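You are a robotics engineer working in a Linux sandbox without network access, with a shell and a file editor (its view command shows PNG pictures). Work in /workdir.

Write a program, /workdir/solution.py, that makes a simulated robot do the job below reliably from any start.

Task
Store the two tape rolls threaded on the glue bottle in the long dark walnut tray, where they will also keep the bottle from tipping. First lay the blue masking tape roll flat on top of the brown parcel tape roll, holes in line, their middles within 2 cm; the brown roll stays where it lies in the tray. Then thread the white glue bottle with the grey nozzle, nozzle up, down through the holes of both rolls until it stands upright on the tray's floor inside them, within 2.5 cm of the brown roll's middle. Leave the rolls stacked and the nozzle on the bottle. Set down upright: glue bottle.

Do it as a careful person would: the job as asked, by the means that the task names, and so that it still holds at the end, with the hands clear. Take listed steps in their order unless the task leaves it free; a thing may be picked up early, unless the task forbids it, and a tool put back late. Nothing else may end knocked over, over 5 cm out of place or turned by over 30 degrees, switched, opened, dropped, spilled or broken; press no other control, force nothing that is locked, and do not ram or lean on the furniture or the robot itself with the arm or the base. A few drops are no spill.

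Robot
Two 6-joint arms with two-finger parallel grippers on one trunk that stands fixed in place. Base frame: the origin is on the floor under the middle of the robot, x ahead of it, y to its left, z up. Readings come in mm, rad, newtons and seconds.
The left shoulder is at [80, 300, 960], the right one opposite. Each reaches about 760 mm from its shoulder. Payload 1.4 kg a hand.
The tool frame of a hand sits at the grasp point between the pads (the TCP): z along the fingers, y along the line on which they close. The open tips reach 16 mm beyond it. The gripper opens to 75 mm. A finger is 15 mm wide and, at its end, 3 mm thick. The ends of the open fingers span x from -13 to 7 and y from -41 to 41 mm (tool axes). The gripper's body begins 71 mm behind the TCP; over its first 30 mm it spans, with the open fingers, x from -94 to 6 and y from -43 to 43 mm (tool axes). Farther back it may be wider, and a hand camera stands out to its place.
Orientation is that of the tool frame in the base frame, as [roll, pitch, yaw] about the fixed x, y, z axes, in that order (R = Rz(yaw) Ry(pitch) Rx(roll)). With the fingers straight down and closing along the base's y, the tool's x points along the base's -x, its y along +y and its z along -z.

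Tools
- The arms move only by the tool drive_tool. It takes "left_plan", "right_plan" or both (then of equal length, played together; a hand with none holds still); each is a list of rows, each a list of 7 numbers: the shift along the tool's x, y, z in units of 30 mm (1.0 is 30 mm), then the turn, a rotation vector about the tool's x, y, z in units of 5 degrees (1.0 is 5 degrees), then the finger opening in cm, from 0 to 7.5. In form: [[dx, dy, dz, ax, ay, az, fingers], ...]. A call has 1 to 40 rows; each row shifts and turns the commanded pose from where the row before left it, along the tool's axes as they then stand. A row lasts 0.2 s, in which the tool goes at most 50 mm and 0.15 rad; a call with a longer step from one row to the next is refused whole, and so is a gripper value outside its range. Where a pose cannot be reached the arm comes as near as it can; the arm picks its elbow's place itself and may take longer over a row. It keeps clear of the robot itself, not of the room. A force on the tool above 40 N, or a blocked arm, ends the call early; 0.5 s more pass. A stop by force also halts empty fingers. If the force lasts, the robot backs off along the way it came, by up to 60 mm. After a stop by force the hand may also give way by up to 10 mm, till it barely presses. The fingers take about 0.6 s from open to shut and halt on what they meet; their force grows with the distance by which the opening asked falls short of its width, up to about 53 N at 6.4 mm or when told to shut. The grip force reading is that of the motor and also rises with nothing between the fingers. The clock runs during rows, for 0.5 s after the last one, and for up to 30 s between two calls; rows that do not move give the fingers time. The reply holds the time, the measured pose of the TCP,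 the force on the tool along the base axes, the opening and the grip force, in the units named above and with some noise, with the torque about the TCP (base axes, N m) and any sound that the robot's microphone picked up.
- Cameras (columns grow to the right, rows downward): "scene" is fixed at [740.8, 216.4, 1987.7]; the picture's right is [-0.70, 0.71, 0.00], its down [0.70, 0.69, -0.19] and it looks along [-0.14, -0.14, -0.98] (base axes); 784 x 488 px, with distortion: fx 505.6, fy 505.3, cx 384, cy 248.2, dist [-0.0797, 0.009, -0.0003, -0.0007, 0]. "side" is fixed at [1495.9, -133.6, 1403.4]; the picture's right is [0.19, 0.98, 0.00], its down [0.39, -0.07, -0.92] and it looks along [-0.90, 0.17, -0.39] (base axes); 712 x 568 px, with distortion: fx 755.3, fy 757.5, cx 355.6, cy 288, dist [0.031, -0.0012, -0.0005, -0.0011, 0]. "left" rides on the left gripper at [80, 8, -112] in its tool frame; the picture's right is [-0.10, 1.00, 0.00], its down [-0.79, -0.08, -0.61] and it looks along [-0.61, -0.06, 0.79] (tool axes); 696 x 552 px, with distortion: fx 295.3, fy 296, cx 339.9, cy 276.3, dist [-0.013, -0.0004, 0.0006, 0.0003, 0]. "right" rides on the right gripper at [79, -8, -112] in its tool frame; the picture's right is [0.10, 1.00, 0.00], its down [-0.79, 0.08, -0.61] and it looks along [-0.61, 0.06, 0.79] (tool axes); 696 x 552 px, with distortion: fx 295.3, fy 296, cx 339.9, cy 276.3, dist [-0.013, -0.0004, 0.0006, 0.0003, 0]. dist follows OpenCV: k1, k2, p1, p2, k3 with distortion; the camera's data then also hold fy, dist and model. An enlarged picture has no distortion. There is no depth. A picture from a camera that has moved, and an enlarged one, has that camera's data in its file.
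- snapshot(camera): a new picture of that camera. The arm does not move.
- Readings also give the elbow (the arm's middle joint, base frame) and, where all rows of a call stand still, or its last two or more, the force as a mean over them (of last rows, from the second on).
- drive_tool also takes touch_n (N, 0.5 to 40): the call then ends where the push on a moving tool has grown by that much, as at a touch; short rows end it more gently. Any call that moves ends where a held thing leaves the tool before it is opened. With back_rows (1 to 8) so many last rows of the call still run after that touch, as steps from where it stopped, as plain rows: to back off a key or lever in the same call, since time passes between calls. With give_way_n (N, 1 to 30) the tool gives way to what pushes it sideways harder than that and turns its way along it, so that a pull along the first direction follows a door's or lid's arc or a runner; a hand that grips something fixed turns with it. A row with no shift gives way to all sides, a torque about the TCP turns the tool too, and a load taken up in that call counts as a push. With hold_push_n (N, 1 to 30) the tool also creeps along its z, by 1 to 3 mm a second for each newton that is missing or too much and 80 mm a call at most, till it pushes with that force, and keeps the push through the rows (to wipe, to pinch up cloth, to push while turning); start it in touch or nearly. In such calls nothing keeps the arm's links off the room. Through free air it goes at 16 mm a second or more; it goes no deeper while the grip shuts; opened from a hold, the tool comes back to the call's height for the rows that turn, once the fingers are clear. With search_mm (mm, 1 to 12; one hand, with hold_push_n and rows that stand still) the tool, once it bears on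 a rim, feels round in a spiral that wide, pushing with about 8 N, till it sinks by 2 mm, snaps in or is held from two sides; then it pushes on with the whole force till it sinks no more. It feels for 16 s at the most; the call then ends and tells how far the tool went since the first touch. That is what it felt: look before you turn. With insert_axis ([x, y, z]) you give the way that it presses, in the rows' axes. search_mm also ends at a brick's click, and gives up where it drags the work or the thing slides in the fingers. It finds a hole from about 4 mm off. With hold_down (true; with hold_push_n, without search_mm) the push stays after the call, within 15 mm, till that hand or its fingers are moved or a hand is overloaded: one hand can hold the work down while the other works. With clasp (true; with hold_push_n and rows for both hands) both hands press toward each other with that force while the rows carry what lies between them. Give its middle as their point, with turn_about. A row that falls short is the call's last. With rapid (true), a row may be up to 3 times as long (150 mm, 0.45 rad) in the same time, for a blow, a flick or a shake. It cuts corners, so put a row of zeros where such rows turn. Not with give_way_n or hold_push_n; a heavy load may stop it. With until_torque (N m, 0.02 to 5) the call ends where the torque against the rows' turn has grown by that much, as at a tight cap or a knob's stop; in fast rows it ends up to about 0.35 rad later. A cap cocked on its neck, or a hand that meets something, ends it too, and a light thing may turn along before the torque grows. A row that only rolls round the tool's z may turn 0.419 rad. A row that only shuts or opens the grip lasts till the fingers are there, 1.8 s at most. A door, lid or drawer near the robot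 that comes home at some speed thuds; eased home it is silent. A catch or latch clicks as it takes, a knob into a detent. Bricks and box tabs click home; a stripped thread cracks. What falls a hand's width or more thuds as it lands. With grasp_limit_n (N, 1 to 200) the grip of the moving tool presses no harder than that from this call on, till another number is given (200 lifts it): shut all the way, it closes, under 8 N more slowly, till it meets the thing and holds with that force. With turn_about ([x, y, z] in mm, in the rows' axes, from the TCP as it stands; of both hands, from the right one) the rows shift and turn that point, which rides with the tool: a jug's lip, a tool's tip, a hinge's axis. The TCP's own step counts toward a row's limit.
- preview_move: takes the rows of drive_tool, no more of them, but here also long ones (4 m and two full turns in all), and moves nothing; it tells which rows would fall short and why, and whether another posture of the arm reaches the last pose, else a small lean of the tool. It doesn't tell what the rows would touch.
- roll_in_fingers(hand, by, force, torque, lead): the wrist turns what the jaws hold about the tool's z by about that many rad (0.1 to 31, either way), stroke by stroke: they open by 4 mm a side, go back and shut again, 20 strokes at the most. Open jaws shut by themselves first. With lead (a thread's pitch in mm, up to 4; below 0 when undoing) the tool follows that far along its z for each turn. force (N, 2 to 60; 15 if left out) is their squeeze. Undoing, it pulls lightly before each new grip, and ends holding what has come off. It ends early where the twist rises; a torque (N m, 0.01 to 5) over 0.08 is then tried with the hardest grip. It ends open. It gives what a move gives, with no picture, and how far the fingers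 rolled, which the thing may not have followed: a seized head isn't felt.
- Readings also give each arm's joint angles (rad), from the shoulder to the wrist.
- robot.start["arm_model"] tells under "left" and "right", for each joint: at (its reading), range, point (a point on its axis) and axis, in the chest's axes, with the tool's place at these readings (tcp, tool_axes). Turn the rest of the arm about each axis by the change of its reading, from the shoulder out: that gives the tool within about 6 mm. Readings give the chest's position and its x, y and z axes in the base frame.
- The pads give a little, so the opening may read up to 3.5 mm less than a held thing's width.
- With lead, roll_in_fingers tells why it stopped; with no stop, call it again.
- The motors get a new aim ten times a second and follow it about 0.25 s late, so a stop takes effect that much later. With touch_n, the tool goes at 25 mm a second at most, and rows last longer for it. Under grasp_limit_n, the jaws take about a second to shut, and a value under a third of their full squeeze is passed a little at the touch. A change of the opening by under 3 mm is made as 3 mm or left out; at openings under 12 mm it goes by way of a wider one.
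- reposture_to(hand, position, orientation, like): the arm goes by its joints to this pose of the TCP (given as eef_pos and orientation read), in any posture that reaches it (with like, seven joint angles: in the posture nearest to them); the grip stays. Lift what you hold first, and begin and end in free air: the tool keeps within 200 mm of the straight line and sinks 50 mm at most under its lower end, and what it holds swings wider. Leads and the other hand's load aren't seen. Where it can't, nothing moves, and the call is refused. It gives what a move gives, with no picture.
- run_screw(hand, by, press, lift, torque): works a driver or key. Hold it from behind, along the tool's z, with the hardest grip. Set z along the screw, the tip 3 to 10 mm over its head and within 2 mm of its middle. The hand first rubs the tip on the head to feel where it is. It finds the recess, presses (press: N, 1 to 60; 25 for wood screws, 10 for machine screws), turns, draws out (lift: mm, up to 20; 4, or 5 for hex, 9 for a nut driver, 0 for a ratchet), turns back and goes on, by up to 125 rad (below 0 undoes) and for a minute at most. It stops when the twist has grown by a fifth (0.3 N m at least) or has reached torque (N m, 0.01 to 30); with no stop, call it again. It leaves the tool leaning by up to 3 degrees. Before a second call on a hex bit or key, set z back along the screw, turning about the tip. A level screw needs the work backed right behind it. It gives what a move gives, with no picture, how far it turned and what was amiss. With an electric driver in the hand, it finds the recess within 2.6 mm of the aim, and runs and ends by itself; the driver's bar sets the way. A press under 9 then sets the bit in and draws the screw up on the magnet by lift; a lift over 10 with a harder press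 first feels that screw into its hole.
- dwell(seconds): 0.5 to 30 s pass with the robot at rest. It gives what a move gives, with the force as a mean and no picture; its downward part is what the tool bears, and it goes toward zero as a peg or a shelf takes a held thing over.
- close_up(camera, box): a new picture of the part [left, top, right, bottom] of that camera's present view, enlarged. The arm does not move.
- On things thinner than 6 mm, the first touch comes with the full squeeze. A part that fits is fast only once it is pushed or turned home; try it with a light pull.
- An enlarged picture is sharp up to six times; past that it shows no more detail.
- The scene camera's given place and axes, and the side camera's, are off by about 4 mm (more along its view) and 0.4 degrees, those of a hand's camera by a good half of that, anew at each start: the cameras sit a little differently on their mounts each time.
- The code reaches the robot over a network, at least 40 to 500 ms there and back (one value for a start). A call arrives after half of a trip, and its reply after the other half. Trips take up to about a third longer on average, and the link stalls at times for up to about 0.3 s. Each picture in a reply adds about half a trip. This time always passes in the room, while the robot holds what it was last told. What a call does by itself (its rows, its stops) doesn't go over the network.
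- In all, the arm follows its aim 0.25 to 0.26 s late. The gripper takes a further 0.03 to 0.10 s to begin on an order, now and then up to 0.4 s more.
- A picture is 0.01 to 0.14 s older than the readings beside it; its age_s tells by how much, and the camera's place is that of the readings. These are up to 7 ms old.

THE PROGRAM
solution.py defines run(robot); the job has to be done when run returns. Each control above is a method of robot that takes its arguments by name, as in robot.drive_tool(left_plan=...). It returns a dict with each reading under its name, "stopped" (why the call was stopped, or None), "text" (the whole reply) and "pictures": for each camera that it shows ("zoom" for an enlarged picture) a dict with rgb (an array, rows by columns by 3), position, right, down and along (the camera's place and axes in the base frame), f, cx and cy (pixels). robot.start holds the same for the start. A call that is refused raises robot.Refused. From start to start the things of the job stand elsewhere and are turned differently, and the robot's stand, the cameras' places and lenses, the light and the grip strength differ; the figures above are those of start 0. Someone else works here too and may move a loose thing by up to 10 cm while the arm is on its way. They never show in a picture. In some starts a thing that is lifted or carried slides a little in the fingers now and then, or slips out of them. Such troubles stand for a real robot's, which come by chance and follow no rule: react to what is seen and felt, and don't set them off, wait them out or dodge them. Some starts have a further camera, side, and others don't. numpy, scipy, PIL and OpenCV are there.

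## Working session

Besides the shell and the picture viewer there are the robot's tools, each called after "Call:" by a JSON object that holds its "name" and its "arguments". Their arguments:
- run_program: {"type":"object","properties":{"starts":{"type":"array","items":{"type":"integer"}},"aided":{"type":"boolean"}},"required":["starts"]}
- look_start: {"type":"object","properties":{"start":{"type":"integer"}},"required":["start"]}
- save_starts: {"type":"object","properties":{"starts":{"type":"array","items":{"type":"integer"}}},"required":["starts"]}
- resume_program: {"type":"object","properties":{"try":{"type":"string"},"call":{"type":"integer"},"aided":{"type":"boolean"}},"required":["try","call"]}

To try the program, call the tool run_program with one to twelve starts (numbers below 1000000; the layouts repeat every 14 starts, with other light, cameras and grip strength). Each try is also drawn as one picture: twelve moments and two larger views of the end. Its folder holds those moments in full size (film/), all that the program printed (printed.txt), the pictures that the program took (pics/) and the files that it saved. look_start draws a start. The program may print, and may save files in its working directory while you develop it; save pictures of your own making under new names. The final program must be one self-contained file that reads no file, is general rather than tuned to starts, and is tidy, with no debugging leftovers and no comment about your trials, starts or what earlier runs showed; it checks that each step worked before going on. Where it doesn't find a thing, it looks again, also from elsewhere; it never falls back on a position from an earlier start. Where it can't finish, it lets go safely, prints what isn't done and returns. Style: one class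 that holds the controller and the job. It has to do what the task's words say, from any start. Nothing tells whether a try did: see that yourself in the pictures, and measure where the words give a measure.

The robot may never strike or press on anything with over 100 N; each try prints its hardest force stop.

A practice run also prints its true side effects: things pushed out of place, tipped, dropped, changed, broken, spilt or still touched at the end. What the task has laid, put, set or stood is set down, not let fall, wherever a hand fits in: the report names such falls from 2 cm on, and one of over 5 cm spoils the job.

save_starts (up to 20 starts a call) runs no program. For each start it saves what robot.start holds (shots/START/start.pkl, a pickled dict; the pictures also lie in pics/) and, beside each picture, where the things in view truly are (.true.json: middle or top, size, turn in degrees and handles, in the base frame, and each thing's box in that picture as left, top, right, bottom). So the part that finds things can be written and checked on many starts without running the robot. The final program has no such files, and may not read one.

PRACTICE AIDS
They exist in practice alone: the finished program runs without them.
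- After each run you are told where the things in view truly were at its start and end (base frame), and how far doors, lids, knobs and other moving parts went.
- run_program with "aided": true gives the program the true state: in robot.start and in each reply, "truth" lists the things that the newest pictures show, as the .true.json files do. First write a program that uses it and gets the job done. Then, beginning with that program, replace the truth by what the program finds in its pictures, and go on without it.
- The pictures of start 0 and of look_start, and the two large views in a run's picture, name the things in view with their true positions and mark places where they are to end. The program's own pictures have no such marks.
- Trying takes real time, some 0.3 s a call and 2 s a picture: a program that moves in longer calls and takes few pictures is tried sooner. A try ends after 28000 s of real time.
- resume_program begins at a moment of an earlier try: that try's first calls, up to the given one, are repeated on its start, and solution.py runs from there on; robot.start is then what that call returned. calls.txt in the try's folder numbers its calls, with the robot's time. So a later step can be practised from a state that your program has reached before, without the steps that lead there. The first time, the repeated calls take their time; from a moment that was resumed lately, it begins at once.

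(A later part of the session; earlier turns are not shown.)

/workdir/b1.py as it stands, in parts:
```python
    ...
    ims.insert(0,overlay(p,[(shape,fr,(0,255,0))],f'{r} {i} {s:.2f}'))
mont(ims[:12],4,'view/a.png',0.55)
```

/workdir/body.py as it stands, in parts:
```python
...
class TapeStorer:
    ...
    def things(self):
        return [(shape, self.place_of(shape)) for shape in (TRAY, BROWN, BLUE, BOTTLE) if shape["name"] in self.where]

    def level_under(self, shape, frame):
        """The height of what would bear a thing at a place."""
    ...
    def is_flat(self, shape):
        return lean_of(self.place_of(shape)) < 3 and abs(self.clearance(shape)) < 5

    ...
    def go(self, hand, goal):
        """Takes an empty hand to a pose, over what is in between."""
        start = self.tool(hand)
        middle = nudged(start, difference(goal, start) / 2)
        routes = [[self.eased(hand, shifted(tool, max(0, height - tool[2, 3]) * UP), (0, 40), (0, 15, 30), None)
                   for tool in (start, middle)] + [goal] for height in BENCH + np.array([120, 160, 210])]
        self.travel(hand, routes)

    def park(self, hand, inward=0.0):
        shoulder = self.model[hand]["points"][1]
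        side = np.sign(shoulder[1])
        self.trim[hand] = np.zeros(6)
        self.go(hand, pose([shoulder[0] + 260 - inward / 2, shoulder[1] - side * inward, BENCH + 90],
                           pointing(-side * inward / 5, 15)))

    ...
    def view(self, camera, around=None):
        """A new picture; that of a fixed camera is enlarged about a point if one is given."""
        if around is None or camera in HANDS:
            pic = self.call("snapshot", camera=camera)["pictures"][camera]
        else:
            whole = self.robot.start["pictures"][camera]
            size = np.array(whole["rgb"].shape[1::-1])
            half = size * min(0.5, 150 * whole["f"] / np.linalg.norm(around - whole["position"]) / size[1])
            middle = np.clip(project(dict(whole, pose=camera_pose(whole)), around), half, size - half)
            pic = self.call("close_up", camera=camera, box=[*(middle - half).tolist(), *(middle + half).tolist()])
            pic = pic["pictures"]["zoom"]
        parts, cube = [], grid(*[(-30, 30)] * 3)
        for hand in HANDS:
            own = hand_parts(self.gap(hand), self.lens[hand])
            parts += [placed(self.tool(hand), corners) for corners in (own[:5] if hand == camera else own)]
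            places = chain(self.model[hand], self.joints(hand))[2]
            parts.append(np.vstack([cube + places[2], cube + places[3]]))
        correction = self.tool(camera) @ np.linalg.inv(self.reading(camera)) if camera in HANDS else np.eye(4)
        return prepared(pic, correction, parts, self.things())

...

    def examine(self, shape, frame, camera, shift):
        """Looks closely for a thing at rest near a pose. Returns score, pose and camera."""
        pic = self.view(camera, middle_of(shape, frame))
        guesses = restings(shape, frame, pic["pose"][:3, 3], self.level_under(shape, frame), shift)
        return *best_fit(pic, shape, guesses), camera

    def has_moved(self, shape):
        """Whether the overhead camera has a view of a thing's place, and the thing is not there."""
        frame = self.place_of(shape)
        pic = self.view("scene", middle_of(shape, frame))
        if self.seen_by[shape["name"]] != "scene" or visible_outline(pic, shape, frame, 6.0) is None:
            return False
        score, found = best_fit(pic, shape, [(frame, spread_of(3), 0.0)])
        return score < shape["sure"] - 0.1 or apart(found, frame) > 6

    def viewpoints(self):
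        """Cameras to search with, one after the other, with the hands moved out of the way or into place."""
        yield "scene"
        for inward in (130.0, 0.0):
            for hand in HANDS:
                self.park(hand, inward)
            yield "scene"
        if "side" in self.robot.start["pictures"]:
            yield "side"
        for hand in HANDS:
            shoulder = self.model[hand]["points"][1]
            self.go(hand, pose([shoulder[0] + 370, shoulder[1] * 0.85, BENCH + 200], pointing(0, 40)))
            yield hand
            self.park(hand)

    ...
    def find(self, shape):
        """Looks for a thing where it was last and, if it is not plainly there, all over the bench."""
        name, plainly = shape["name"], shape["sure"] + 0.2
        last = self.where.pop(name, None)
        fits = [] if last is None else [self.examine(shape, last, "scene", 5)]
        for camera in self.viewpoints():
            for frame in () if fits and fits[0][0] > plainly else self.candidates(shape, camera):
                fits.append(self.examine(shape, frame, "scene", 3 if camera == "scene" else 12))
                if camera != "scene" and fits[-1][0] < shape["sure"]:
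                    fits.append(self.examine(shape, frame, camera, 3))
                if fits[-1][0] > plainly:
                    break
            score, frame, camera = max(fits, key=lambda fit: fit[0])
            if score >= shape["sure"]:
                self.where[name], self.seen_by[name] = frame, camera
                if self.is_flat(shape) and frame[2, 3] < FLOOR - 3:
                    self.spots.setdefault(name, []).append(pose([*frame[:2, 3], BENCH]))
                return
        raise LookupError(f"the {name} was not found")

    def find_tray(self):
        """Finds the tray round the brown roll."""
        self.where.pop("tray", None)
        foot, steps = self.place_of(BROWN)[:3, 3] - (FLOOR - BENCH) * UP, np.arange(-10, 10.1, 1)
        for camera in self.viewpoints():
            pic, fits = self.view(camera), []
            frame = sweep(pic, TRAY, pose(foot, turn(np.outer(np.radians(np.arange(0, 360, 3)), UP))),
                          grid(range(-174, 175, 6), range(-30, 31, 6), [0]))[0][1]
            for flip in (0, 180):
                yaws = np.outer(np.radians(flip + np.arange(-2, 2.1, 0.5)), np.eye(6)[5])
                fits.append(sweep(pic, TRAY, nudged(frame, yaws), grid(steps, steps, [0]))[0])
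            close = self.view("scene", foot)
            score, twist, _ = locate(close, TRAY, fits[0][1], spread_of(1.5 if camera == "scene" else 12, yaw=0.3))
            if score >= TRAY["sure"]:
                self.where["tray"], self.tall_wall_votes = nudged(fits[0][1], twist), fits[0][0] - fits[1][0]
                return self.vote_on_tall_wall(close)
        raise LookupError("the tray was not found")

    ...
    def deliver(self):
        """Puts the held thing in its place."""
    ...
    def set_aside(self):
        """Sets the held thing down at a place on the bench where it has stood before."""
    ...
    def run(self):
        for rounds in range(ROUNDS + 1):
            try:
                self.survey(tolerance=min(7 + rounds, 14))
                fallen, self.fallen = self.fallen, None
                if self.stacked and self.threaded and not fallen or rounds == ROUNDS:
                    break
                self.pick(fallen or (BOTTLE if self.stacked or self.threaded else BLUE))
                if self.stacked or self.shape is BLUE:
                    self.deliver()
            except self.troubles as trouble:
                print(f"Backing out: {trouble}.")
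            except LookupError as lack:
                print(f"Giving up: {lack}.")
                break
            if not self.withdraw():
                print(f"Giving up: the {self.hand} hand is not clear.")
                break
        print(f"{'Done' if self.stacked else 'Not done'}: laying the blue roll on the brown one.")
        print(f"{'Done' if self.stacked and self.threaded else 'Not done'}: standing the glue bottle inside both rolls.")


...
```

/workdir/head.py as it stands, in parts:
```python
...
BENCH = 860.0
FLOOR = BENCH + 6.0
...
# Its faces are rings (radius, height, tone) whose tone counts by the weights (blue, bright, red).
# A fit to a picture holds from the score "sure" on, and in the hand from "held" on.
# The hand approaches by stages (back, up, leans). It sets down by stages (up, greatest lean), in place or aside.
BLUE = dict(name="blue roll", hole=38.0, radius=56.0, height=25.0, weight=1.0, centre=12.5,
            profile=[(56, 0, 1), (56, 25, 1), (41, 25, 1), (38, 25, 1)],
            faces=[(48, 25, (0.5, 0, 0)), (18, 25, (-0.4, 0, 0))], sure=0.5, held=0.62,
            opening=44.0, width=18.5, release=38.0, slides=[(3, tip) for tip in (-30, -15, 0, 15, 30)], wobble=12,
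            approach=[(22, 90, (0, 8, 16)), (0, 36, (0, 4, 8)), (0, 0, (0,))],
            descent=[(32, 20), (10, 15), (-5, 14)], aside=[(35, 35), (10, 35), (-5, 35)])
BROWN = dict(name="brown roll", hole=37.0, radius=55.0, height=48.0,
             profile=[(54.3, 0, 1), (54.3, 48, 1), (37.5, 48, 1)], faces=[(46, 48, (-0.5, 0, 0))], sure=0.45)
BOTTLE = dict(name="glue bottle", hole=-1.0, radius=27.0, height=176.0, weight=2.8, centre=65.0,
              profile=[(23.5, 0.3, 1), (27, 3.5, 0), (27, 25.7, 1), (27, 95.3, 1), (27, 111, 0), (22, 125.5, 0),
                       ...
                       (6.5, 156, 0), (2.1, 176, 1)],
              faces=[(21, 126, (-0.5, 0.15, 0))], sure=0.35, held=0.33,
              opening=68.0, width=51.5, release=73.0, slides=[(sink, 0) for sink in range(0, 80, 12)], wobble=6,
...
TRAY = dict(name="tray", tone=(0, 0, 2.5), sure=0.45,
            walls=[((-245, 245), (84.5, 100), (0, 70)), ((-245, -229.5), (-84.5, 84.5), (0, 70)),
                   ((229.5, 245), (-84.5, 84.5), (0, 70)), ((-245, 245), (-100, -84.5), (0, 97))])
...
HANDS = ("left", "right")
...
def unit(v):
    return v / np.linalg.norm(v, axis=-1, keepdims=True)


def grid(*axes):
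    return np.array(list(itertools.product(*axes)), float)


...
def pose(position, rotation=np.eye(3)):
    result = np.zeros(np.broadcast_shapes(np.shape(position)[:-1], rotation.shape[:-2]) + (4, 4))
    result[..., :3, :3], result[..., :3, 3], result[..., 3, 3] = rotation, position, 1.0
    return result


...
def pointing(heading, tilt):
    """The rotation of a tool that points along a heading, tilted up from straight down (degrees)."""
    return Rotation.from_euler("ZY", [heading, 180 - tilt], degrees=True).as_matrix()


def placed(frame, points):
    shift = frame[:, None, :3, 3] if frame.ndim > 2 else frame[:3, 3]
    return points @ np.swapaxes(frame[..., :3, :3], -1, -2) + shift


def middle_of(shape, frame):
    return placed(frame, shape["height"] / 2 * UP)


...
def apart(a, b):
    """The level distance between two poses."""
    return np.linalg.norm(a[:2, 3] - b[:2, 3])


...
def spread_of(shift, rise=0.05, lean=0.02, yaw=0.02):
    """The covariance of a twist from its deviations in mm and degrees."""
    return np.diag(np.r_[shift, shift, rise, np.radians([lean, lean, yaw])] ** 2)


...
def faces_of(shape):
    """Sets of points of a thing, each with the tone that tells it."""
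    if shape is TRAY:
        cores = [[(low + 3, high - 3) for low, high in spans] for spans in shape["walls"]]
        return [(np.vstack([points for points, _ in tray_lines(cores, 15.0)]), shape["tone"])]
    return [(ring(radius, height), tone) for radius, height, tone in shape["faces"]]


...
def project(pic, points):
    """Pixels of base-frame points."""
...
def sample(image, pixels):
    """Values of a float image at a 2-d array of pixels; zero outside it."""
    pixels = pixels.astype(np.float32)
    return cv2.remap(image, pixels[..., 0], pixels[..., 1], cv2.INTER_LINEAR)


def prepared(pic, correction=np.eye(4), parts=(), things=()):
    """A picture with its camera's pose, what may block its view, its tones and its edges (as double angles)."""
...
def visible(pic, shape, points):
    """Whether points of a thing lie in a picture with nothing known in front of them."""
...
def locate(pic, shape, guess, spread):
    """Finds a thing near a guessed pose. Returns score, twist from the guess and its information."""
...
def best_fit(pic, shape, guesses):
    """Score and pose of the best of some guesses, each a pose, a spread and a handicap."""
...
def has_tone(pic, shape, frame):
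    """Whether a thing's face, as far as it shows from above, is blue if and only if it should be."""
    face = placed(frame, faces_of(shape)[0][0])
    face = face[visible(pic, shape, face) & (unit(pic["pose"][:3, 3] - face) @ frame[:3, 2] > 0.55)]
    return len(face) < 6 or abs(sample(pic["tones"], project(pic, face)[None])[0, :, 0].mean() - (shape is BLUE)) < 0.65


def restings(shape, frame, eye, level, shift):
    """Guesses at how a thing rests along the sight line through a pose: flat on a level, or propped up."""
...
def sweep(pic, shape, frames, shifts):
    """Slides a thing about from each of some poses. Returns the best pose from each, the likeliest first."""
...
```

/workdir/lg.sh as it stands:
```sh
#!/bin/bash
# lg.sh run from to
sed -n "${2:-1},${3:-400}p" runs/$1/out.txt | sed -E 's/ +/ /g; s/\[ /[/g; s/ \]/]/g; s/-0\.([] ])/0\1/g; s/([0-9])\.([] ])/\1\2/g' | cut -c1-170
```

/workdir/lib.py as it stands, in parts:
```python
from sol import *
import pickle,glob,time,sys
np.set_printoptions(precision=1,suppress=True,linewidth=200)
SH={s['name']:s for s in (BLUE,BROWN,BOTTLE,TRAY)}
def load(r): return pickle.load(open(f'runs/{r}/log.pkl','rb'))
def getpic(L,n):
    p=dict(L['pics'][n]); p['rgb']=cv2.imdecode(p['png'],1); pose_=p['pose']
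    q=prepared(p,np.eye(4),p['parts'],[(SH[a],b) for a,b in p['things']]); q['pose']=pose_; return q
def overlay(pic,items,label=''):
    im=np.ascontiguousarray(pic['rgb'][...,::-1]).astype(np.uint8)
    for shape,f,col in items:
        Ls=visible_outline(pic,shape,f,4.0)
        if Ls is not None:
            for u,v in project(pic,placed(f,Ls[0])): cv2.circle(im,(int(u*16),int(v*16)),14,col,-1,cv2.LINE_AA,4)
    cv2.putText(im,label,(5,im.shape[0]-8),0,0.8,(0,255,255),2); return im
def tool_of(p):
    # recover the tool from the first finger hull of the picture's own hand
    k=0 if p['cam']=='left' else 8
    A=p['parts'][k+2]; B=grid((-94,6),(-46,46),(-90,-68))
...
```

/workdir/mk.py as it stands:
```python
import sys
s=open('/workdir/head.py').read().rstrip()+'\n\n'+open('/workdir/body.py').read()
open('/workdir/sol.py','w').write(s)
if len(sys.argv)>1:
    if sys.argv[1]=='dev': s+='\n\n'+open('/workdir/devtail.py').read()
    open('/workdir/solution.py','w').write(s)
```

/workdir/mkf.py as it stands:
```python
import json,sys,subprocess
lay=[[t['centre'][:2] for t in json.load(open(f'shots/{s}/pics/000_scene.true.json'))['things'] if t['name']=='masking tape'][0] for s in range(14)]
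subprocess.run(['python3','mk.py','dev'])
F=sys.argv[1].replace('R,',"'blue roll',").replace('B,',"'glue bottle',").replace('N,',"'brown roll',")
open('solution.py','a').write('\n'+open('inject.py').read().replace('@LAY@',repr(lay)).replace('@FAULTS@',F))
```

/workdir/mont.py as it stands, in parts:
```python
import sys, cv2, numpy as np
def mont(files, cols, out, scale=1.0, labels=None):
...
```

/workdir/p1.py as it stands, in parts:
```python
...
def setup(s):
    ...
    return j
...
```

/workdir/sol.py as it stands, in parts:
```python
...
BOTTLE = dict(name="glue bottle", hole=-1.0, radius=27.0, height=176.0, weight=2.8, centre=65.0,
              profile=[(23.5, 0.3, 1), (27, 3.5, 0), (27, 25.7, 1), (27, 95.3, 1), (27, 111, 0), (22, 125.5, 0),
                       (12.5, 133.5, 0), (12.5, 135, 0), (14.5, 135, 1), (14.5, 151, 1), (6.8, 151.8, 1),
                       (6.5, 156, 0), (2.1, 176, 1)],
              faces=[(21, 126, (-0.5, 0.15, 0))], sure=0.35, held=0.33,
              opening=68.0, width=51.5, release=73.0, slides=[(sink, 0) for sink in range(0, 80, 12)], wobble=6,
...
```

```bash
cd /workdir && cp head.py head_v2.py && cp body.py body_v2.py && python3 - <<'EOF'
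h=open('head.py').read(); b=open('body.py').read()
def rep(s,a,c):
    assert s.count(a)==1,(s.count(a),a); return s.replace(a,c)
h=rep(h,'faces=[(48, 25, (0.5, 0, 0)), (18, 25, (-0.4, 0, 0))]','faces=[(50, 13, (0.5, 0, 0)), (18, 25, (-0.4, 0, 0))]')
h=rep(h,'''    """Whether a thing's face, as far as it shows from above, is blue if and only if it should be."""
    face = placed(frame, faces_of(shape)[0][0])
    face = face[visible(pic, shape, face) & (unit(pic["pose"][:3, 3] - face) @ frame[:3, 2] > 0.55)]
    return len(face) < 6 or abs(sample(pic["tones"], project(pic, face)[None])[0, :, 0].mean() - (shape is BLUE)) < 0.65
''','''    """Whether a thing, as far as it shows, is blue if and only if it should be."""
    face = placed(frame, faces_of(shape)[0][0])
    blue = sample(pic["tones"], project(pic, face)[None])[0, visible(pic, shape, face), 0]
    return abs(blue.sum() / max(len(blue), 4) - (shape is BLUE)) < 0.7
''')
h=rep(h,'# A fit to a picture holds from the score "sure" on, and in the hand from "held" on.',
 '# A fit holds from the score "sure" on where a thing is expected, from "held" in the hand, from "found" elsewhere.')
h=rep(h,'sure=0.5, held=0.62,','sure=0.5, held=0.62, found=0.55,')
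h=rep(h,'''faces=[(46, 48, (-0.5, 0, 0))], sure=0.45)''','''faces=[(46, 48, (-0.5, 0, 0))],
             sure=0.45, found=0.6)''')
h=rep(h,'sure=0.35, held=0.33,','sure=0.35, held=0.33, found=0.52,')
h+='''

def candidates(pic, shape):
    """The few places on the whole bench that look most like a thing."""
    steps, level, frames = np.arange(-50, 50, 2.5), FLOOR if shape is BROWN else BENCH, []
    cells = pose(grid(range(450, 901, 100), range(-550, 551, 100), [level]))
    for _, frame in sweep(pic, shape, cells, grid(steps, steps, [0])):
        if all(apart(frame, other) > 45 for other in frames):
            frames.append(frame)
    return frames[:4]
'''
i=b.index('    def examine(self'); j=b.index('    def has_moved(self')
b=b[:i]+'''    def examine(self, shape, frame, shift, pic=None):
        """Looks for a thing at rest near a pose, in a picture or closely from above. Returns score, pose and camera."""
        pic = pic or self.view("scene", middle_of(shape, frame))
        guesses = restings(shape, frame, pic["pose"][:3, 3], self.level_under(shape, frame), shift)
        return *best_fit(pic, shape, guesses), pic["camera"]

'''+b[j:]
i=b.index('    def viewpoints(self'); j=b.index('    def find_tray(self')
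b=b[:i]+'''    def overviews(self):
        """Pictures to search in, one after the other, with the hands moved out of the way or into place."""
        yield self.view("scene")
        if "side" in self.robot.start["pictures"]:
            yield self.view("side")
        for inward in (130.0, 0.0):
            for hand in HANDS:
                self.park(hand, inward)
            yield self.view("scene")
        for hand in HANDS:
            shoulder = self.model[hand]["points"][1]
            self.go(hand, pose([shoulder[0] + 370, shoulder[1] * 0.85, BENCH + 200], pointing(0, 40)))
            pic = self.view(hand)
            self.park(hand)
            yield pic

    def sightings(self, shape, last):
        """Looks for a thing: first where it was last, then at the likeliest places in each overview."""
        if last is not None:
            yield self.examine(shape, last, 5)
        for pic in self.overviews():
            for frame in candidates(pic, shape):
                yield self.examine(shape, frame, 3 if pic["camera"] == "scene" else 12)
                if pic["camera"] != "scene":
                    yield self.examine(shape, frame, 3, pic)

    def find(self, shape):
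        name = shape["name"]
        for score, frame, camera in self.sightings(shape, self.where.pop(name, None)):
            if score >= shape["found"]:
                self.where[name], self.seen_by[name] = frame, camera
                if self.is_flat(shape) and frame[2, 3] < FLOOR - 3:
                    self.spots.setdefault(name, []).append(pose([*frame[:2, 3], BENCH]))
                return
        raise LookupError(f"the {name} was not found")

'''+b[j:]
b=rep(b,'''        for camera in self.viewpoints():
            pic, fits = self.view(camera), []
            frame = sweep(''','''        for pic in self.overviews():
            fits = []
            frame = sweep(''')
b=rep(b,'''            close = self.view("scene", foot)
            score, twist, _ = locate(close, TRAY, fits[0][1], spread_of(1.5 if camera == "scene" else 12, yaw=0.3))
''','''            close, spread = self.view("scene", foot), spread_of(1.5 if pic["camera"] == "scene" else 12, yaw=0.3)
            score, twist, _ = locate(close, TRAY, fits[0][1], spread)
''')
b=rep(b,'return prepared(pic, correction, parts, self.things())','return prepared(dict(pic, camera=camera), correction, parts, self.things())')
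open('head.py','w').write(h); open('body.py','w').write(b)
EOF
python3 mk.py; cat p1.py | head -50
```

```text
from sol import *
import pickle,json,time,sys
np.set_printoptions(precision=2,suppress=True,linewidth=200)
class R: Refused=KeyError
def setup(s):
    r=R(); r.start=pickle.load(open(f'shots/{s}/start.pkl','rb')); T={t['name']:t for t in json.load(open(f'shots/{s}/pics/000_scene.true.json'))['things']}
    j=TapeStorer(r)
    for n,k,z in (('blue roll','masking tape',BENCH),('brown roll','parcel tape roll',FLOOR),('glue bottle','glue bottle',BENCH),('tray','walnut tray',BENCH)): j.where[n]=pose([*T[k]['centre'][:2],z])
    return j
def describe(g):
    t=np.linalg.inv(g); return 'tilt %.0f tcp %s'%(np.degrees(np.arccos(-t[2,2])),t[:3,3].round(0))
if __name__=='__main__':
  for s in map(int,sys.argv[1:]):
    j=setup(s)
    for shape in (BLUE,BOTTLE):
        t0=time.time(); hand,g,h=j.plan_pick(shape,HANDS); dt=time.time()-t0
        t=holding(g,j.place_of(shape),np.array([h])); q=j.joints_for(hand,t)[0]
        out='%s %s h %.0f strain %.2f crowd %.2f'%(hand,describe(g),h,j.strain(hand,q)[0],j.crowding(hand,t,shape['opening'],shape)[0])
        hs=np.arange(-120,120,1.5); c=j.place_costs(hand,shape,[g],hs)[0]; h=hs[c.argmin()]
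        t=holding(g,j.goal_of(shape),np.array([h])); q=j.joints_for(hand,t)[0]
        print(s,out,'| place h %.0f cost %.2f strain %.2f crowd %.2f'%(h,c.min(),j.strain(hand,q)[0],j.crowding(hand,t,shape['release'],shape)[0]),'%.1fs'%dt)
        j.where[shape['name']]=j.goal_of(shape)
```

```bash
cd /workdir && python3 - <<'EOF'
b=open('body.py').read()
a='''        if "side" in self.robot.start["pictures"]:
            yield self.view("side")
'''
b=b.replace(a,'')
k='''            yield self.view("scene")
        for hand in HANDS:
            shoulder'''
assert b.count(k)==1
b=b.replace(k,'''            yield self.view("scene")
'''+a+'''        for hand in HANDS:
            shoulder''')
open('body.py','w').write(b)
EOF
python3 mk.py; cat > f1.py <<'EOF'
from p1 import *
from concurrent.futures import ProcessPoolExecutor
def one(s):
    j=setup(s); out=[]; true=dict(j.where)
    for cam in ('scene','side'):
        if cam not in j.robot.start['pictures']: continue
        j.call=lambda tool,camera: j.robot.start
        o=f'{s} {cam:5s}'
        for shape in (BROWN,BLUE,BOTTLE):
            j.where=dict(true); t=j.where.pop(shape['name']); pic=j.view(cam); r=[]
            for fr in candidates(pic,shape):
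                sc,f,_=j.examine(shape,fr,3,pic); r.append((sc,999 if f is None else apart(f,t)))
            good=[(i,a) for i,(a,d) in enumerate(r) if d<35]
            o+=' | '+(f'#{good[0][0]} {good[0][1]:.2f}' if good else 'none   ')+f' false {max([a for a,d in r if d>=35],default=0):.2f}'
        out.append(o)
    return out
if __name__=='__main__':
    with ProcessPoolExecutor(2) as ex:
        for o in ex.map(one,range(20)): print('\n'.join(o))
EOF
time python3 f1.py
```

```text
0 scene | #0 0.87 false 0.68 | #0 0.86 false 0.00 | #0 0.43 false 0.35
0 side  | #0 0.63 false 0.40 | #0 0.56 false 0.00 | #0 0.58 false 0.23
1 scene | #0 0.86 false 0.54 | #0 0.94 false 0.00 | #0 0.73 false 0.40
1 side  | #0 0.45 false 0.48 | #0 0.85 false 0.00 | #0 0.60 false 0.20
2 scene | #0 0.80 false 0.72 | #0 0.93 false 0.00 | #0 0.35 false 0.46
2 side  | #0 0.83 false 0.28 | #0 0.84 false 0.00 | #0 0.47 false 0.20
3 scene | #0 0.82 false 0.22 | #0 0.93 false 0.00 | #0 0.82 false 0.43
3 side  | #0 0.61 false 0.30 | #0 0.48 false 0.00 | #0 0.53 false 0.34
4 scene | #0 0.83 false 0.47 | #0 0.93 false 0.00 | #0 0.74 false 0.26
4 side  | #0 0.53 false 0.45 | #0 0.75 false 0.00 | #0 0.62 false 0.19
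5 scene | #0 0.81 false 0.55 | #0 0.91 false 0.00 | #0 0.71 false 0.34
5 side  | #0 0.62 false 0.35 | #0 0.49 false 0.00 | #0 0.57 false 0.19
6 scene | #0 0.87 false 0.37 | #0 0.95 false 0.00 | #0 0.59 false 0.47
6 side  | #0 0.56 false 0.35 | #0 0.76 false 0.00 | #0 0.63 false 0.19
7 scene | #0 0.86 false 0.36 | #0 0.94 false 0.00 | #0 0.66 false 0.45
7 side  | #0 0.65 false 0.27 | #0 0.79 false 0.00 | #0 0.58 false 0.17
8 scene | #0 0.82 false 0.35 | #0 0.87 false 0.00 | #0 0.55 false 0.47
8 side  | #0 0.86 false 0.52 | #0 0.73 false 0.00 | #0 0.64 false 0.22
9 scene | #0 0.86 false 0.70 | #0 0.94 false 0.00 | #0 0.43 false 0.47
9 side  | #0 0.81 false 0.65 | #0 0.89 false 0.00 | #0 0.65 false 0.23
10 scene | #0 0.83 false 0.54 | #0 0.94 false 0.00 | #0 0.78 false 0.46
10 side  | #0 0.78 false 0.38 | #0 0.77 false 0.00 | #0 0.51 false 0.19
11 scene | #0 0.82 false 0.30 | #0 0.95 false 0.00 | #0 0.43 false 0.39
11 side  | #0 0.50 false 0.59 | #0 0.62 false 0.53 | #0 0.60 false 0.18
12 scene | #0 0.83 false 0.60 | #0 0.93 false 0.00 | #0 0.55 false 0.42
12 side  | #0 0.54 false 0.63 | #0 0.74 false 0.00 | #0 0.61 false 0.26
13 scene | #0 0.85 false 0.48 | #0 0.84 false 0.00 | #0 0.63 false 0.34
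13 side  | #0 0.78 false 0.26 | #0 0.87 false 0.00 | #0 0.64 false 0.30
14 scene | #0 0.81 false 0.59 | #0 0.93 false 0.00 | #0 0.73 false 0.24
14 side  | #0 0.87 false 0.60 | #0 0.86 false 0.00 | #0 0.69 false 0.22
15 scene | #0 0.85 false 0.60 | #0 0.93 false 0.00 | #0 0.56 false 0.37
15 side  | #0 0.61 false 0.31 | #0 0.74 false 0.00 | #0 0.59 false 0.22
16 scene | #0 0.84 false 0.33 | #0 0.94 false 0.00 | #0 0.73 false 0.47
16 side  | #0 0.62 false 0.36 | #0 0.52 false 0.00 | #0 0.61 false 0.32
17 scene | #0 0.83 false 0.57 | #0 0.93 false 0.00 | #0 0.72 false 0.40
17 side  | #0 0.58 false 0.26 | #0 0.68 false 0.61 | #0 0.60 false 0.23
18 scene | #0 0.85 false 0.63 | #0 0.94 false 0.00 | #0 0.68 false 0.38
18 side  | #0 0.81 false 0.35 | #0 0.81 false 0.00 | #0 0.66 false 0.28
19 scene | #0 0.86 false 0.26 | #0 0.83 false 0.00 | #0 0.54 false 0.44
19 side  | #0 0.52 false 0.37 | #0 0.59 false 0.00 | #0 0.57 false 0.31
real	3m5.824s
user	5m57.652s
sys	0m2.563s
```

```bash
cd /workdir && python3 - <<'EOF'
h=open('head.py').read()
a='return abs(blue.sum() / max(len(blue), 4) - (shape is BLUE)) < 0.7'
assert a in h
h=h.replace(a,'return (blue.sum() > 0.3 * max(len(blue), 8)) == (shape is BLUE)')
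open('head.py','w').write(h)
EOF
python3 mk.py; cat > f2.py <<'EOF'
from p1 import *
from lib import overlay
from mont import mont
ims=[]
for s,cam,shape in ((0,'scene',BROWN),(2,'scene',BROWN),(9,'scene',BROWN),(18,'scene',BROWN),(17,'side',BLUE),(2,'scene',BOTTLE)):
    j=setup(s); true=dict(j.where); j.call=lambda tool,camera: j.robot.start
    t=j.where.pop(shape['name']); pic=j.view(cam); it=[]; lab=f'{s}'
    for fr in candidates(pic,shape):
        sc,f,_=j.examine(shape,fr,3,pic)
        if f is not None and sc>0.33: it.append((shape,f,(0,255,0) if apart(f,t)<35 else (0,0,255))); lab+=f' {sc:.2f}'
    print(lab,[x[1][:3,3].round() for x in it])
    im=overlay(pic,it); c=project(pic,true['brown roll'][:3,3]).astype(int); im=np.pad(im,((200,200),(200,200),(0,0)))[c[1]+50:c[1]+350,c[0]:c[0]+400].copy(); cv2.putText(im,lab,(5,290),0,0.6,(0,255,255),2); ims.append(im)
mont(ims,3,'view/a.png',1.0)
EOF
python3 f2.py
```

```text
0 0.87 [array([663.,  83., 866.])]
2 0.80 0.54 [array([658.,  40., 866.]), array([422., 323., 866.])]
9 0.86 [array([665.,  33., 866.])]
18 0.85 [array([658.,  84., 866.])]
17 0.68 0.61 [array([535., 268., 860.]), array([488., 289., 837.])]
2 0.35 0.46 [array([ 618., -104.,  860.]), array([636., 247., 860.])]
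```

View /workdir/view/a.png

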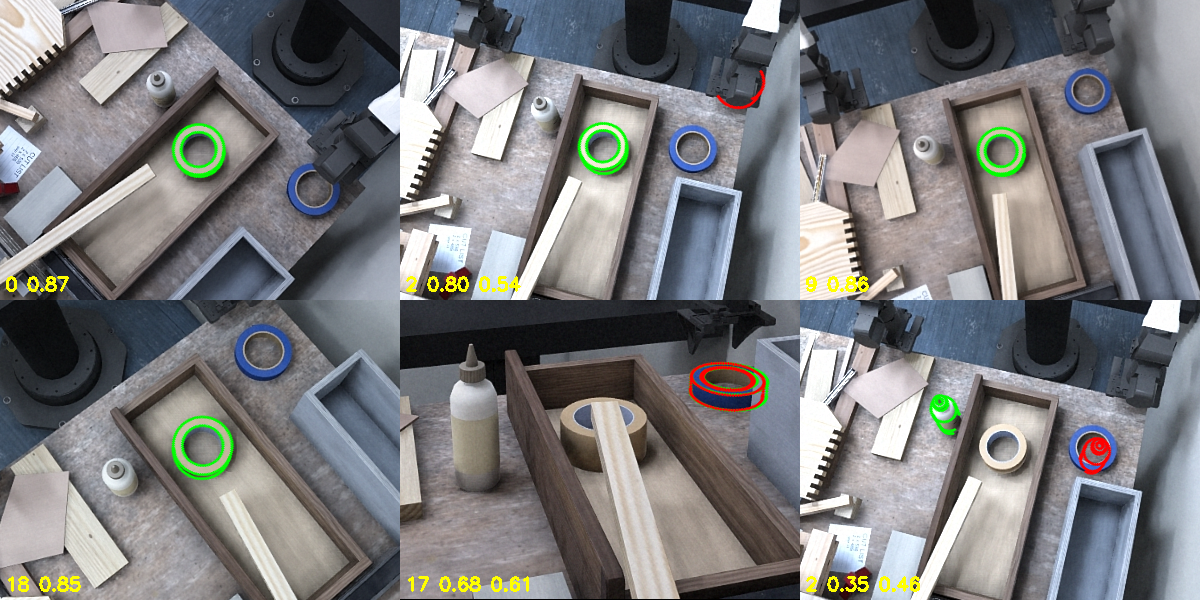

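```bash
cd /workdir && python3 - <<'EOF'
b=open('body.py').read()
a='3 if pic["camera"] == "scene" else 12)'
assert b.count(a)==1
b=b.replace(a,'5 if pic["camera"] == "scene" else 12)')
a='''                if self.stacked or self.shape is BLUE:
                    self.deliver()
'''
assert a in b
b=b.replace(a,'''                if fallen and (self.threaded if fallen is BOTTLE else self.stacked):
                    self.set_aside()
                elif self.stacked or self.shape is BLUE:
                    self.deliver()
''')
open('body.py','w').write(b)
EOF
python3 mkf.py "{8:('drop',B,'set_down',2,0.9), 6:('blind',B,('scene',)), 2:('blind',R,('scene','side')), 3:('blind',B,('scene','side')), 5:('blind',R,('scene',))}"
```

```text
(no output)
```

Call:
{"name": "run_program", "arguments": {"starts": [8,6,2,3,5], "aided": true}}

```text
start 8: the program ran to its end; ended at 342 s after 207 calls; force stops 0; side effects: none; picture: runs/017_start8/film.png
truly, at the start (base frame, mm): masking tape middle [600.0, 306.0, 872.0], turned -5.0 degrees; parcel tape roll middle [658.0, 32.0, 890.0], turned 0.0 degrees; glue bottle middle [600.0, -134.0, 934.0], turned 5.0 degrees; walnut tray middle [758.0, 32.0, 909.0], turned 0.0 degrees; fibreboard offcut middle [561.0, -300.0, 884.0], turned 66.0 degrees; thin lath middle [564.0, -422.0, 866.0], turned 5.0 degrees; short plank middle [602.0, -238.0, 871.0], turned 0.0 degrees; spruce slat middle [602.0, -470.0, 865.0], turned 13.0 degrees; stained rail middle [652.0, -378.0, 871.0], turned 0.0 degrees; inner runner rail middle [645.0, -420.0, 892.0], slid to 0.0 (shut 0.0, open 140.0); drawer runner middle [646.0, -420.0, 891.0], turned -21.0 degrees; glue nozzle cap middle [600.0, -134.0, 1016.0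], turned 5.0 degrees; tapered strip middle [608.0, -530.0, 869.0], turned 6.0 degrees; squat block middle [735.0, -450.0, 873.0], turned 90.0 degrees; pine block middle [810.0, -473.0, 883.0], turned 0.0 degrees
truly, at the end (base frame, mm): masking tape middle [659.0, -16.0, 926.0], turned -69.0 degrees; parcel tape roll middle [652.0, -29.0, 890.0], turned 9.0 degrees; glue bottle middle [558.0, -95.0, 942.0], turned 57.0 degrees; walnut tray middle [750.0, -17.0, 908.0], turned 10.0 degrees; fibreboard offcut middle [561.0, -300.0, 884.0], turned 66.0 degrees; glue nozzle cap middle [563.0, -135.0, 1013.0], turned 57.0 degrees; thin lath middle [564.0, -422.0, 866.0], turned 5.0 degrees; short plank middle [602.0, -238.0, 871.0], turned 0.0 degrees; spruce slat middle [602.0, -470.0, 865.0], turned 13.0 degrees; inner runner rail middle [645.0, -420.0, 892.0], slid to 0.0 (shut 0.0, open 140.0); stained rail middle [652.0, -378.0, 871.0], turned 0.0 degrees; drawer runner middle [646.0, -420.0, 891.0], turned -21.0 degrees; tapered strip middle [608.0, -530.0, 869.0], turned 6.0 degrees
truly, parts that move: inner runner rail slides from 0 (shut) to 140 (open) mm: 0 at the start, 0 to 0 on the way, 0 at the end
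Fault ('drop', 'glue bottle', 'set_down', 2, 0.9)
Injected at [655.  33. 961.]
Backing out: the glue bottle has slipped.
While backing out: the glue bottle has slipped.
Backing out: something is in the left hand's way.
While backing out: something is in the left hand's way.
While backing out: something is in the left hand's way.
Backing out: the right hand did not get round the glue bottle.
Backing out: the right hand did not get round the glue bottle.
Giving up: the glue bottle was not found.
Not done: standing the glue bottle inside both rolls. cpu 90

start 6: the program ran to its end; ended at 214 s after 131 calls; force stops 0; side effects: none; picture: runs/017_start6/film.png
truly, at the start (base frame, mm): masking tape middle [574.0, 257.0, 872.0], turned 2.0 degrees; parcel tape roll middle [658.0, 32.0, 890.0], turned 0.0 degrees; glue bottle middle [699.0, -131.0, 934.0], turned 133.0 degrees; walnut tray middle [758.0, 32.0, 909.0], turned 0.0 degrees; fibreboard offcut middle [561.0, -300.0, 884.0], turned 66.0 degrees; thin lath middle [564.0, -422.0, 866.0], turned 5.0 degrees; short plank middle [602.0, -238.0, 871.0], turned 0.0 degrees; spruce slat middle [602.0, -470.0, 865.0], turned 13.0 degrees; stained rail middle [652.0, -378.0, 871.0], turned 0.0 degrees; inner runner rail middle [645.0, -420.0, 892.0], slid to 0.0 (shut 0.0, open 140.0); drawer runner middle [646.0, -420.0, 891.0], turned -21.0 degrees; tapered strip middle [608.0, -530.0, 869.0], turned 6.0 degrees; squat block middle [735.0, -450.0, 873.0], turned 90.0 degrees; glue nozzle cap middle [699.0, -131.0, 1016.0], turned 133.0 degrees; pine block middle [810.0, -473.0, 883.0], turned 0.0 degrees
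truly, at the end (base frame, mm): masking tape middle [655.0, 35.0, 926.0], turned -53.0 degrees; parcel tape roll middle [658.0, 32.0, 890.0], turned 0.0 degrees; glue bottle middle [656.0, 40.0, 940.0], turned 174.0 degrees; walnut tray middle [758.0, 32.0, 908.0], turned 0.0 degrees; fibreboard offcut middle [561.0, -300.0, 884.0], turned 66.0 degrees; thin lath middle [564.0, -422.0, 866.0], turned 5.0 degrees; short plank middle [602.0, -238.0, 871.0], turned 0.0 degrees; spruce slat middle [602.0, -470.0, 865.0], turned 13.0 degrees; stained rail middle [652.0, -378.0, 871.0], turned 0.0 degrees; inner runner rail middle [645.0, -420.0, 892.0], slid to 0.0 (shut 0.0, open 140.0); drawer runner middle [646.0, -420.0, 891.0], turned -21.0 degrees; tapered strip middle [608.0, -530.0, 869.0], turned 6.0 degrees; glue nozzle cap middle [656.0, 40.0, 1022.0], turned 174.0 degrees
truly, parts that move: inner runner rail slides from 0 (shut) to 140 (open) mm: 0 at the start, 0 to 0 on the way, 0 at the end
Fault ('blind', 'glue bottle', ('scene',))
Done: standing the glue bottle inside both rolls. cpu 50

start 2: the program ran to its end; ended at 217 s after 122 calls; force stops 0; side effects: none; picture: runs/017_start2/film.png
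truly, at the start (base frame, mm): masking tape middle [605.0, 236.0, 872.0], turned 158.0 degrees; parcel tape roll middle [658.0, 32.0, 890.0], turned 0.0 degrees; glue bottle middle [619.0, -113.0, 934.0], turned -167.0 degrees; walnut tray middle [758.0, 32.0, 909.0], turned 0.0 degrees; fibreboard offcut middle [561.0, -300.0, 884.0], turned 66.0 degrees; thin lath middle [564.0, -422.0, 866.0], turned 5.0 degrees; short plank middle [602.0, -238.0, 871.0], turned 0.0 degrees; spruce slat middle [602.0, -470.0, 865.0], turned 13.0 degrees; stained rail middle [652.0, -378.0, 871.0], turned 0.0 degrees; inner runner rail middle [645.0, -420.0, 892.0], slid to 0.0 (shut 0.0, open 140.0); drawer runner middle [646.0, -420.0, 891.0], turned -21.0 degrees; glue nozzle cap middle [619.0, -113.0, 1016.0], turned -167.0 degrees; tapered strip middle [608.0, -530.0, 869.0], turned 6.0 degrees; squat block middle [735.0, -450.0, 873.0], turned 90.0 degrees; pine block middle [810.0, -473.0, 883.0], turned 0.0 degrees
truly, at the end (base frame, mm): masking tape middle [659.0, 35.0, 926.0], turned 123.0 degrees; parcel tape roll middle [658.0, 32.0, 890.0], turned 0.0 degrees; glue bottle middle [659.0, 33.0, 940.0], turned -164.0 degrees; walnut tray middle [758.0, 32.0, 908.0], turned 0.0 degrees; fibreboard offcut middle [561.0, -300.0, 884.0], turned 66.0 degrees; thin lath middle [564.0, -422.0, 866.0], turned 5.0 degrees; short plank middle [602.0, -238.0, 871.0], turned 0.0 degrees; spruce slat middle [602.0, -470.0, 865.0], turned 13.0 degrees; stained rail middle [652.0, -378.0, 871.0], turned 0.0 degrees; inner runner rail middle [645.0, -420.0, 892.0], slid to 0.0 (shut 0.0, open 140.0); drawer runner middle [646.0, -420.0, 891.0], turned -21.0 degrees; tapered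 strip middle [608.0, -530.0, 869.0], turned 6.0 degrees; glue nozzle cap middle [659.0, 33.0, 1022.0], turned -164.0 degrees
truly, parts that move: inner runner rail slides from 0 (shut) to 140 (open) mm: 0 at the start, 0 to 0 on the way, 0 at the end
Fault ('blind', 'blue roll', ('scene', 'side'))
Done: standing the glue bottle inside both rolls. cpu 64

start 3: the program ran to its end; ended at 57 s after 44 calls; force stops 0; side effects: none; picture: runs/017_start3/film.png
truly, at the start (base frame, mm): masking tape middle [536.0, 264.0, 872.0], turned -53.0 degrees; parcel tape roll middle [658.0, 32.0, 890.0], turned 0.0 degrees; glue bottle middle [678.0, -131.0, 934.0], turned -98.0 degrees; walnut tray middle [758.0, 32.0, 909.0], turned 0.0 degrees; fibreboard offcut middle [561.0, -300.0, 884.0], turned 66.0 degrees; thin lath middle [564.0, -422.0, 866.0], turned 5.0 degrees; short plank middle [602.0, -238.0, 871.0], turned 0.0 degrees; spruce slat middle [602.0, -470.0, 865.0], turned 13.0 degrees; stained rail middle [652.0, -378.0, 871.0], turned 0.0 degrees; inner runner rail middle [645.0, -420.0, 892.0], slid to 0.0 (shut 0.0, open 140.0); drawer runner middle [646.0, -420.0, 891.0], turned -21.0 degrees; tapered strip middle [608.0, -530.0, 869.0], turned 6.0 degrees; glue nozzle cap middle [678.0, -131.0, 1016.0], turned -98.0 degrees; squat block middle [735.0, -450.0, 873.0], turned 90.0 degrees; pine block middle [810.0, -473.0, 883.0], turned 0.0 degrees
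truly, at the end (base frame, mm): masking tape middle [536.0, 264.0, 872.0], turned -53.0 degrees; parcel tape roll middle [658.0, 32.0, 890.0], turned 0.0 degrees; glue bottle middle [678.0, -131.0, 934.0], turned -98.0 degrees; walnut tray middle [758.0, 32.0, 909.0], turned 0.0 degrees; fibreboard offcut middle [561.0, -300.0, 884.0], turned 66.0 degrees; thin lath middle [564.0, -422.0, 866.0], turned 5.0 degrees; short plank middle [602.0, -238.0, 871.0], turned 0.0 degrees; spruce slat middle [602.0, -470.0, 865.0], turned 13.0 degrees; stained rail middle [652.0, -378.0, 871.0], turned 0.0 degrees; inner runner rail middle [645.0, -420.0, 892.0], slid to 0.0 (shut 0.0, open 140.0); drawer runner middle [646.0, -420.0, 891.0], turned -21.0 degrees; glue nozzle cap middle [678.0, -131.0, 1016.0], turned -98.0 degrees; tapered strip middle [608.0, -530.0, 869.0], turned 6.0 degrees
truly, parts that move: inner runner rail slides from 0 (shut) to 140 (open) mm: 0 at the start, 0 to 0 on the way, 0 at the end
Fault ('blind', 'glue bottle', ('scene', 'side'))
Giving up: the glue bottle was not found.
Not done: laying the blue roll on the brown one.
Not done: standing the glue bottle inside both rolls. cpu 26

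start 5: the program ran to its end; ended at 168 s after 115 calls; force stops 0; side effects: none; picture: runs/017_start5/film.png
truly, at the start (base frame, mm): masking tape middle [504.0, 238.0, 872.0], turned -160.0 degrees; parcel tape roll middle [658.0, 32.0, 890.0], turned 0.0 degrees; glue bottle middle [664.0, -134.0, 934.0], turned -13.0 degrees; walnut tray middle [758.0, 32.0, 909.0], turned 0.0 degrees; fibreboard offcut middle [561.0, -300.0, 884.0], turned 66.0 degrees; thin lath middle [564.0, -422.0, 866.0], turned 5.0 degrees; short plank middle [602.0, -238.0, 871.0], turned 0.0 degrees; stained rail middle [652.0, -378.0, 871.0], turned 0.0 degrees; spruce slat middle [602.0, -470.0, 865.0], turned 13.0 degrees; inner runner rail middle [645.0, -420.0, 892.0], slid to 0.0 (shut 0.0, open 140.0); drawer runner middle [646.0, -420.0, 891.0], turned -21.0 degrees; tapered strip middle [608.0, -530.0, 869.0], turned 6.0 degrees; glue nozzle cap middle [664.0, -134.0, 1016.0], turned -13.0 degrees; squat block middle [735.0, -450.0, 873.0], turned 90.0 degrees; pine block middle [810.0, -473.0, 883.0], turned 0.0 degrees
truly, at the end (base frame, mm): masking tape middle [656.0, 32.0, 926.0], turned 156.0 degrees; parcel tape roll middle [658.0, 32.0, 890.0], turned 0.0 degrees; glue bottle middle [659.0, 31.0, 940.0], turned 24.0 degrees; walnut tray middle [758.0, 32.0, 908.0], turned 0.0 degrees; fibreboard offcut middle [561.0, -300.0, 884.0], turned 66.0 degrees; thin lath middle [564.0, -422.0, 866.0], turned 5.0 degrees; short plank middle [602.0, -238.0, 871.0], turned 0.0 degrees; spruce slat middle [602.0, -470.0, 865.0], turned 13.0 degrees; stained rail middle [652.0, -378.0, 871.0], turned 0.0 degrees; inner runner rail middle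 [645.0, -420.0, 892.0], slid to 0.0 (shut 0.0, open 140.0); drawer runner middle [646.0, -420.0, 891.0], turned -21.0 degrees; tapered strip middle [608.0, -530.0, 869.0], turned 6.0 degrees; glue nozzle cap middle [659.0, 31.0, 1022.0], turned 24.0 degrees
truly, parts that move: inner runner rail slides from 0 (shut) to 140 (open) mm: 0 at the start, 0 to 0 on the way, 0 at the end
Fault ('blind', 'blue roll', ('scene',))
Done: standing the glue bottle inside both rolls. cpu 66
```

```bash
cd /workdir && n=$(grep -n "Injected" runs/017_start8/out.txt | cut -d: -f1); ./lg.sh 017_start8 $n 400 | grep -v -E "^ fit|learn|regain" | cut -c1-140 | sed -n '1,12p;24,82p'
```

```text
Injected at [655 33 961]
 !! 77 drive_tool None ['right hand out of reach, approached as far as the arm can: row 1 (row 1: the arm is stretched; short by 0.0 mm and 
Backing out: the glue bottle has slipped.
withdraw c77 t120 []
empty_hand c77 t120 []
 grasp False gap 61.2 tilt 73 r 3 h 108 clear 87 vs truth [-12.9 -11.7 89.4] lean 6/0
retrace c78 t120 []
 move failed right [643.2 16.9 1085.1] at [645.4 17.6 1110]
While backing out: the glue bottle has slipped.
empty_hand c79 t123 []
 grasp False gap 0.0 tilt 73 r 3 h 108 clear 134 vs truth [-11 -11.3 137.4] lean 10/0
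release c80 t123 []
 via [[338.0, 301.0, 980.0], [423.0, 202.0, 988.0]]
 c86 t142 move left [509 102.4 1026] h-24 tilt55 calls 1 off [-1.5 1.3 -0.5] rot [0.1 0.6 0.2] F [-2.9 1.9 -1] gap 68.4
has_moved c86 t142 ['glue bottle']
 plan left tilt 55 tcp [0 0 106] heading -24.0
 c90 t148 move left [508.7 102.4 1032] h-24 tilt55 calls 1 off [-1 1.3 -2.3] rot [0.1 0.5 0] F [-3.8 2.7 -4] gap 68.4
 c93 t152 move left [590.9 65.8 1007] h-24 tilt55 calls 2 off [-0.6 0.8 -1] rot [0 0.3 -0.1] F [1 -0.1 0.8] gap 68.4
 c95 t155 move left [655.1 38.1 992] h-24 tilt58 calls 1 off [0.2 0 0.2] rot [0 0.1 0] F [4.6 -1 1.3] gap 68.4
 c98 t158 move left [655.2 38.2 972] h-24 tilt55 calls 2 off [1.1 0.4 0.5] rot [-0.1 -0.2 0.1] F [8.4 -3.5 2.8] gap 68.4
 c100 fingers 0 -> 53.3 force 59.4
 grasp True gap 53.3 tilt 55 r 2 h 104 clear -1 vs truth [-5.9 1.8 -0.2] lean 1/1
 c102 t165 move left [654.7 38.7 1004.6] h-24 tilt58 calls 1 off [1.6 -0.4 1] rot [-0.1 -0.3 0] F [-3.1 1.5 -6.2] gap 53.3
 grasp True gap 53.3 tilt 56 r 2 h 104 clear 35 vs truth [-6.3 1.9 1.1] lean 2/3
set_aside c103 t165 []
 heading -32.0 [594.2 -131.4 860]
carry c103 t165 []
 move failed left [579.7 -124.2 1006.6] at [598.8 -86.5 1017.5]
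Backing out: something is in the left hand's way.
withdraw c105 t171 []
empty_hand c105 t171 []
 grasp True gap 53.3 tilt 56 r 2 h 104 clear 51 vs truth [-9.8 -3.9 0.1] lean 9/10
retrace c106 t171 []
set_aside c106 t171 []
 heading -32.0 [594.2 -131.4 860]
carry c106 t171 []
 move failed left [584.1 -127 1006.1] at [601.9 -95.5 1017.5]
While backing out: something is in the left hand's way.
empty_hand c108 t176 []
 grasp True gap 53.3 tilt 56 r 2 h 103 clear 52 vs truth [-9 -4 0.7] lean 8/8
retrace c109 t176 []
set_aside c109 t176 []
 heading -34.0 [594.2 -131.4 860]
carry c109 t176 []
 move failed left [583.9 -126.4 1005.4] at [603.3 -101 1018.1]
While backing out: something is in the left hand's way.
empty_hand c111 t180 []
 grasp True gap 53.3 tilt 57 r 2 h 103 clear 52 vs truth [-8.4 -3.9 1.1] lean 8/8
 c113 t186 move left [603.3 -101 966] h-29 tilt64 calls 1 off [9.9 0.9 47] rot [-2.8 -5.3 0.7] F [6.8 -5.8 9.3] gap 53.3
release c113 t186 []
 c114 t187 move left [613.2 -100.1 1013] h-28 tilt70 calls 1 off [1.9 2.3 3.5] rot [0 -0.3 0.5] F [0.5 -1.3 -0.2] gap 53.3
 c115 fingers 73.0 -> 73.1 force 0.0
retrace c115 t189 []
 c116 t191 move left [533.7 -59 1041.1] h-28 tilt70 calls 1 off [0.6 0.6 -1.4] rot [0.4 0.4 0] F [6.7 -3.7 2.6] gap 73.1
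park c116 t191 []
 via [[534.0, -58.0, 1040.0], [437.0, 121.0, 995.0]]
 c117 t196 move left [340.1 299.7 950] h-0 tilt15 calls 1 off [-1.8 0.8 0.9] rot [-0.1 0 0.1] F [0.1 -2 -0.5] gap 73.1
survey c117 t196 []
find c117 t196 ['blue roll']
find c120 t196 ['glue bottle']
has_moved c121 t196 ['brown roll']
find c122 t196 ['brown roll']
find_tray c125 t196 []
pick c127 t196 ['glue bottle']
 plan right tilt 72 tcp [20.9 0 99.2] heading 60.0
 via [[329.0, -300.0, 980.0], [443.0, -264.0, 995.0]]
 c128 t216 move right [556.3 -229.1 1018.3] h60 tilt78 calls 1 off [-4 -0.8 6.8] rot [-1 3.1 -0.4] F [-8.4 2 -1.1] gap 67.7
has_moved c128 t216 ['glue bottle']
 plan right tilt 72 tcp [20.9 0 93.2] heading 52.0
 c132 t222 move right [535.5 -215.8 1041.2] h52 tilt78 calls 1 off [-3 -0.4 11.6] rot [-0.9 2.6 -0.4] F [6.8 -1.2 1.8] gap 67.7
 c136 t227 move right [591.8 -142.7 1025.4] h52 tilt78 calls 3 off [-6.1 -0.7 -1.9] rot [-0.5 3.8 -0.1] F [-0.2 0.4 2.3] gap 67.7
```

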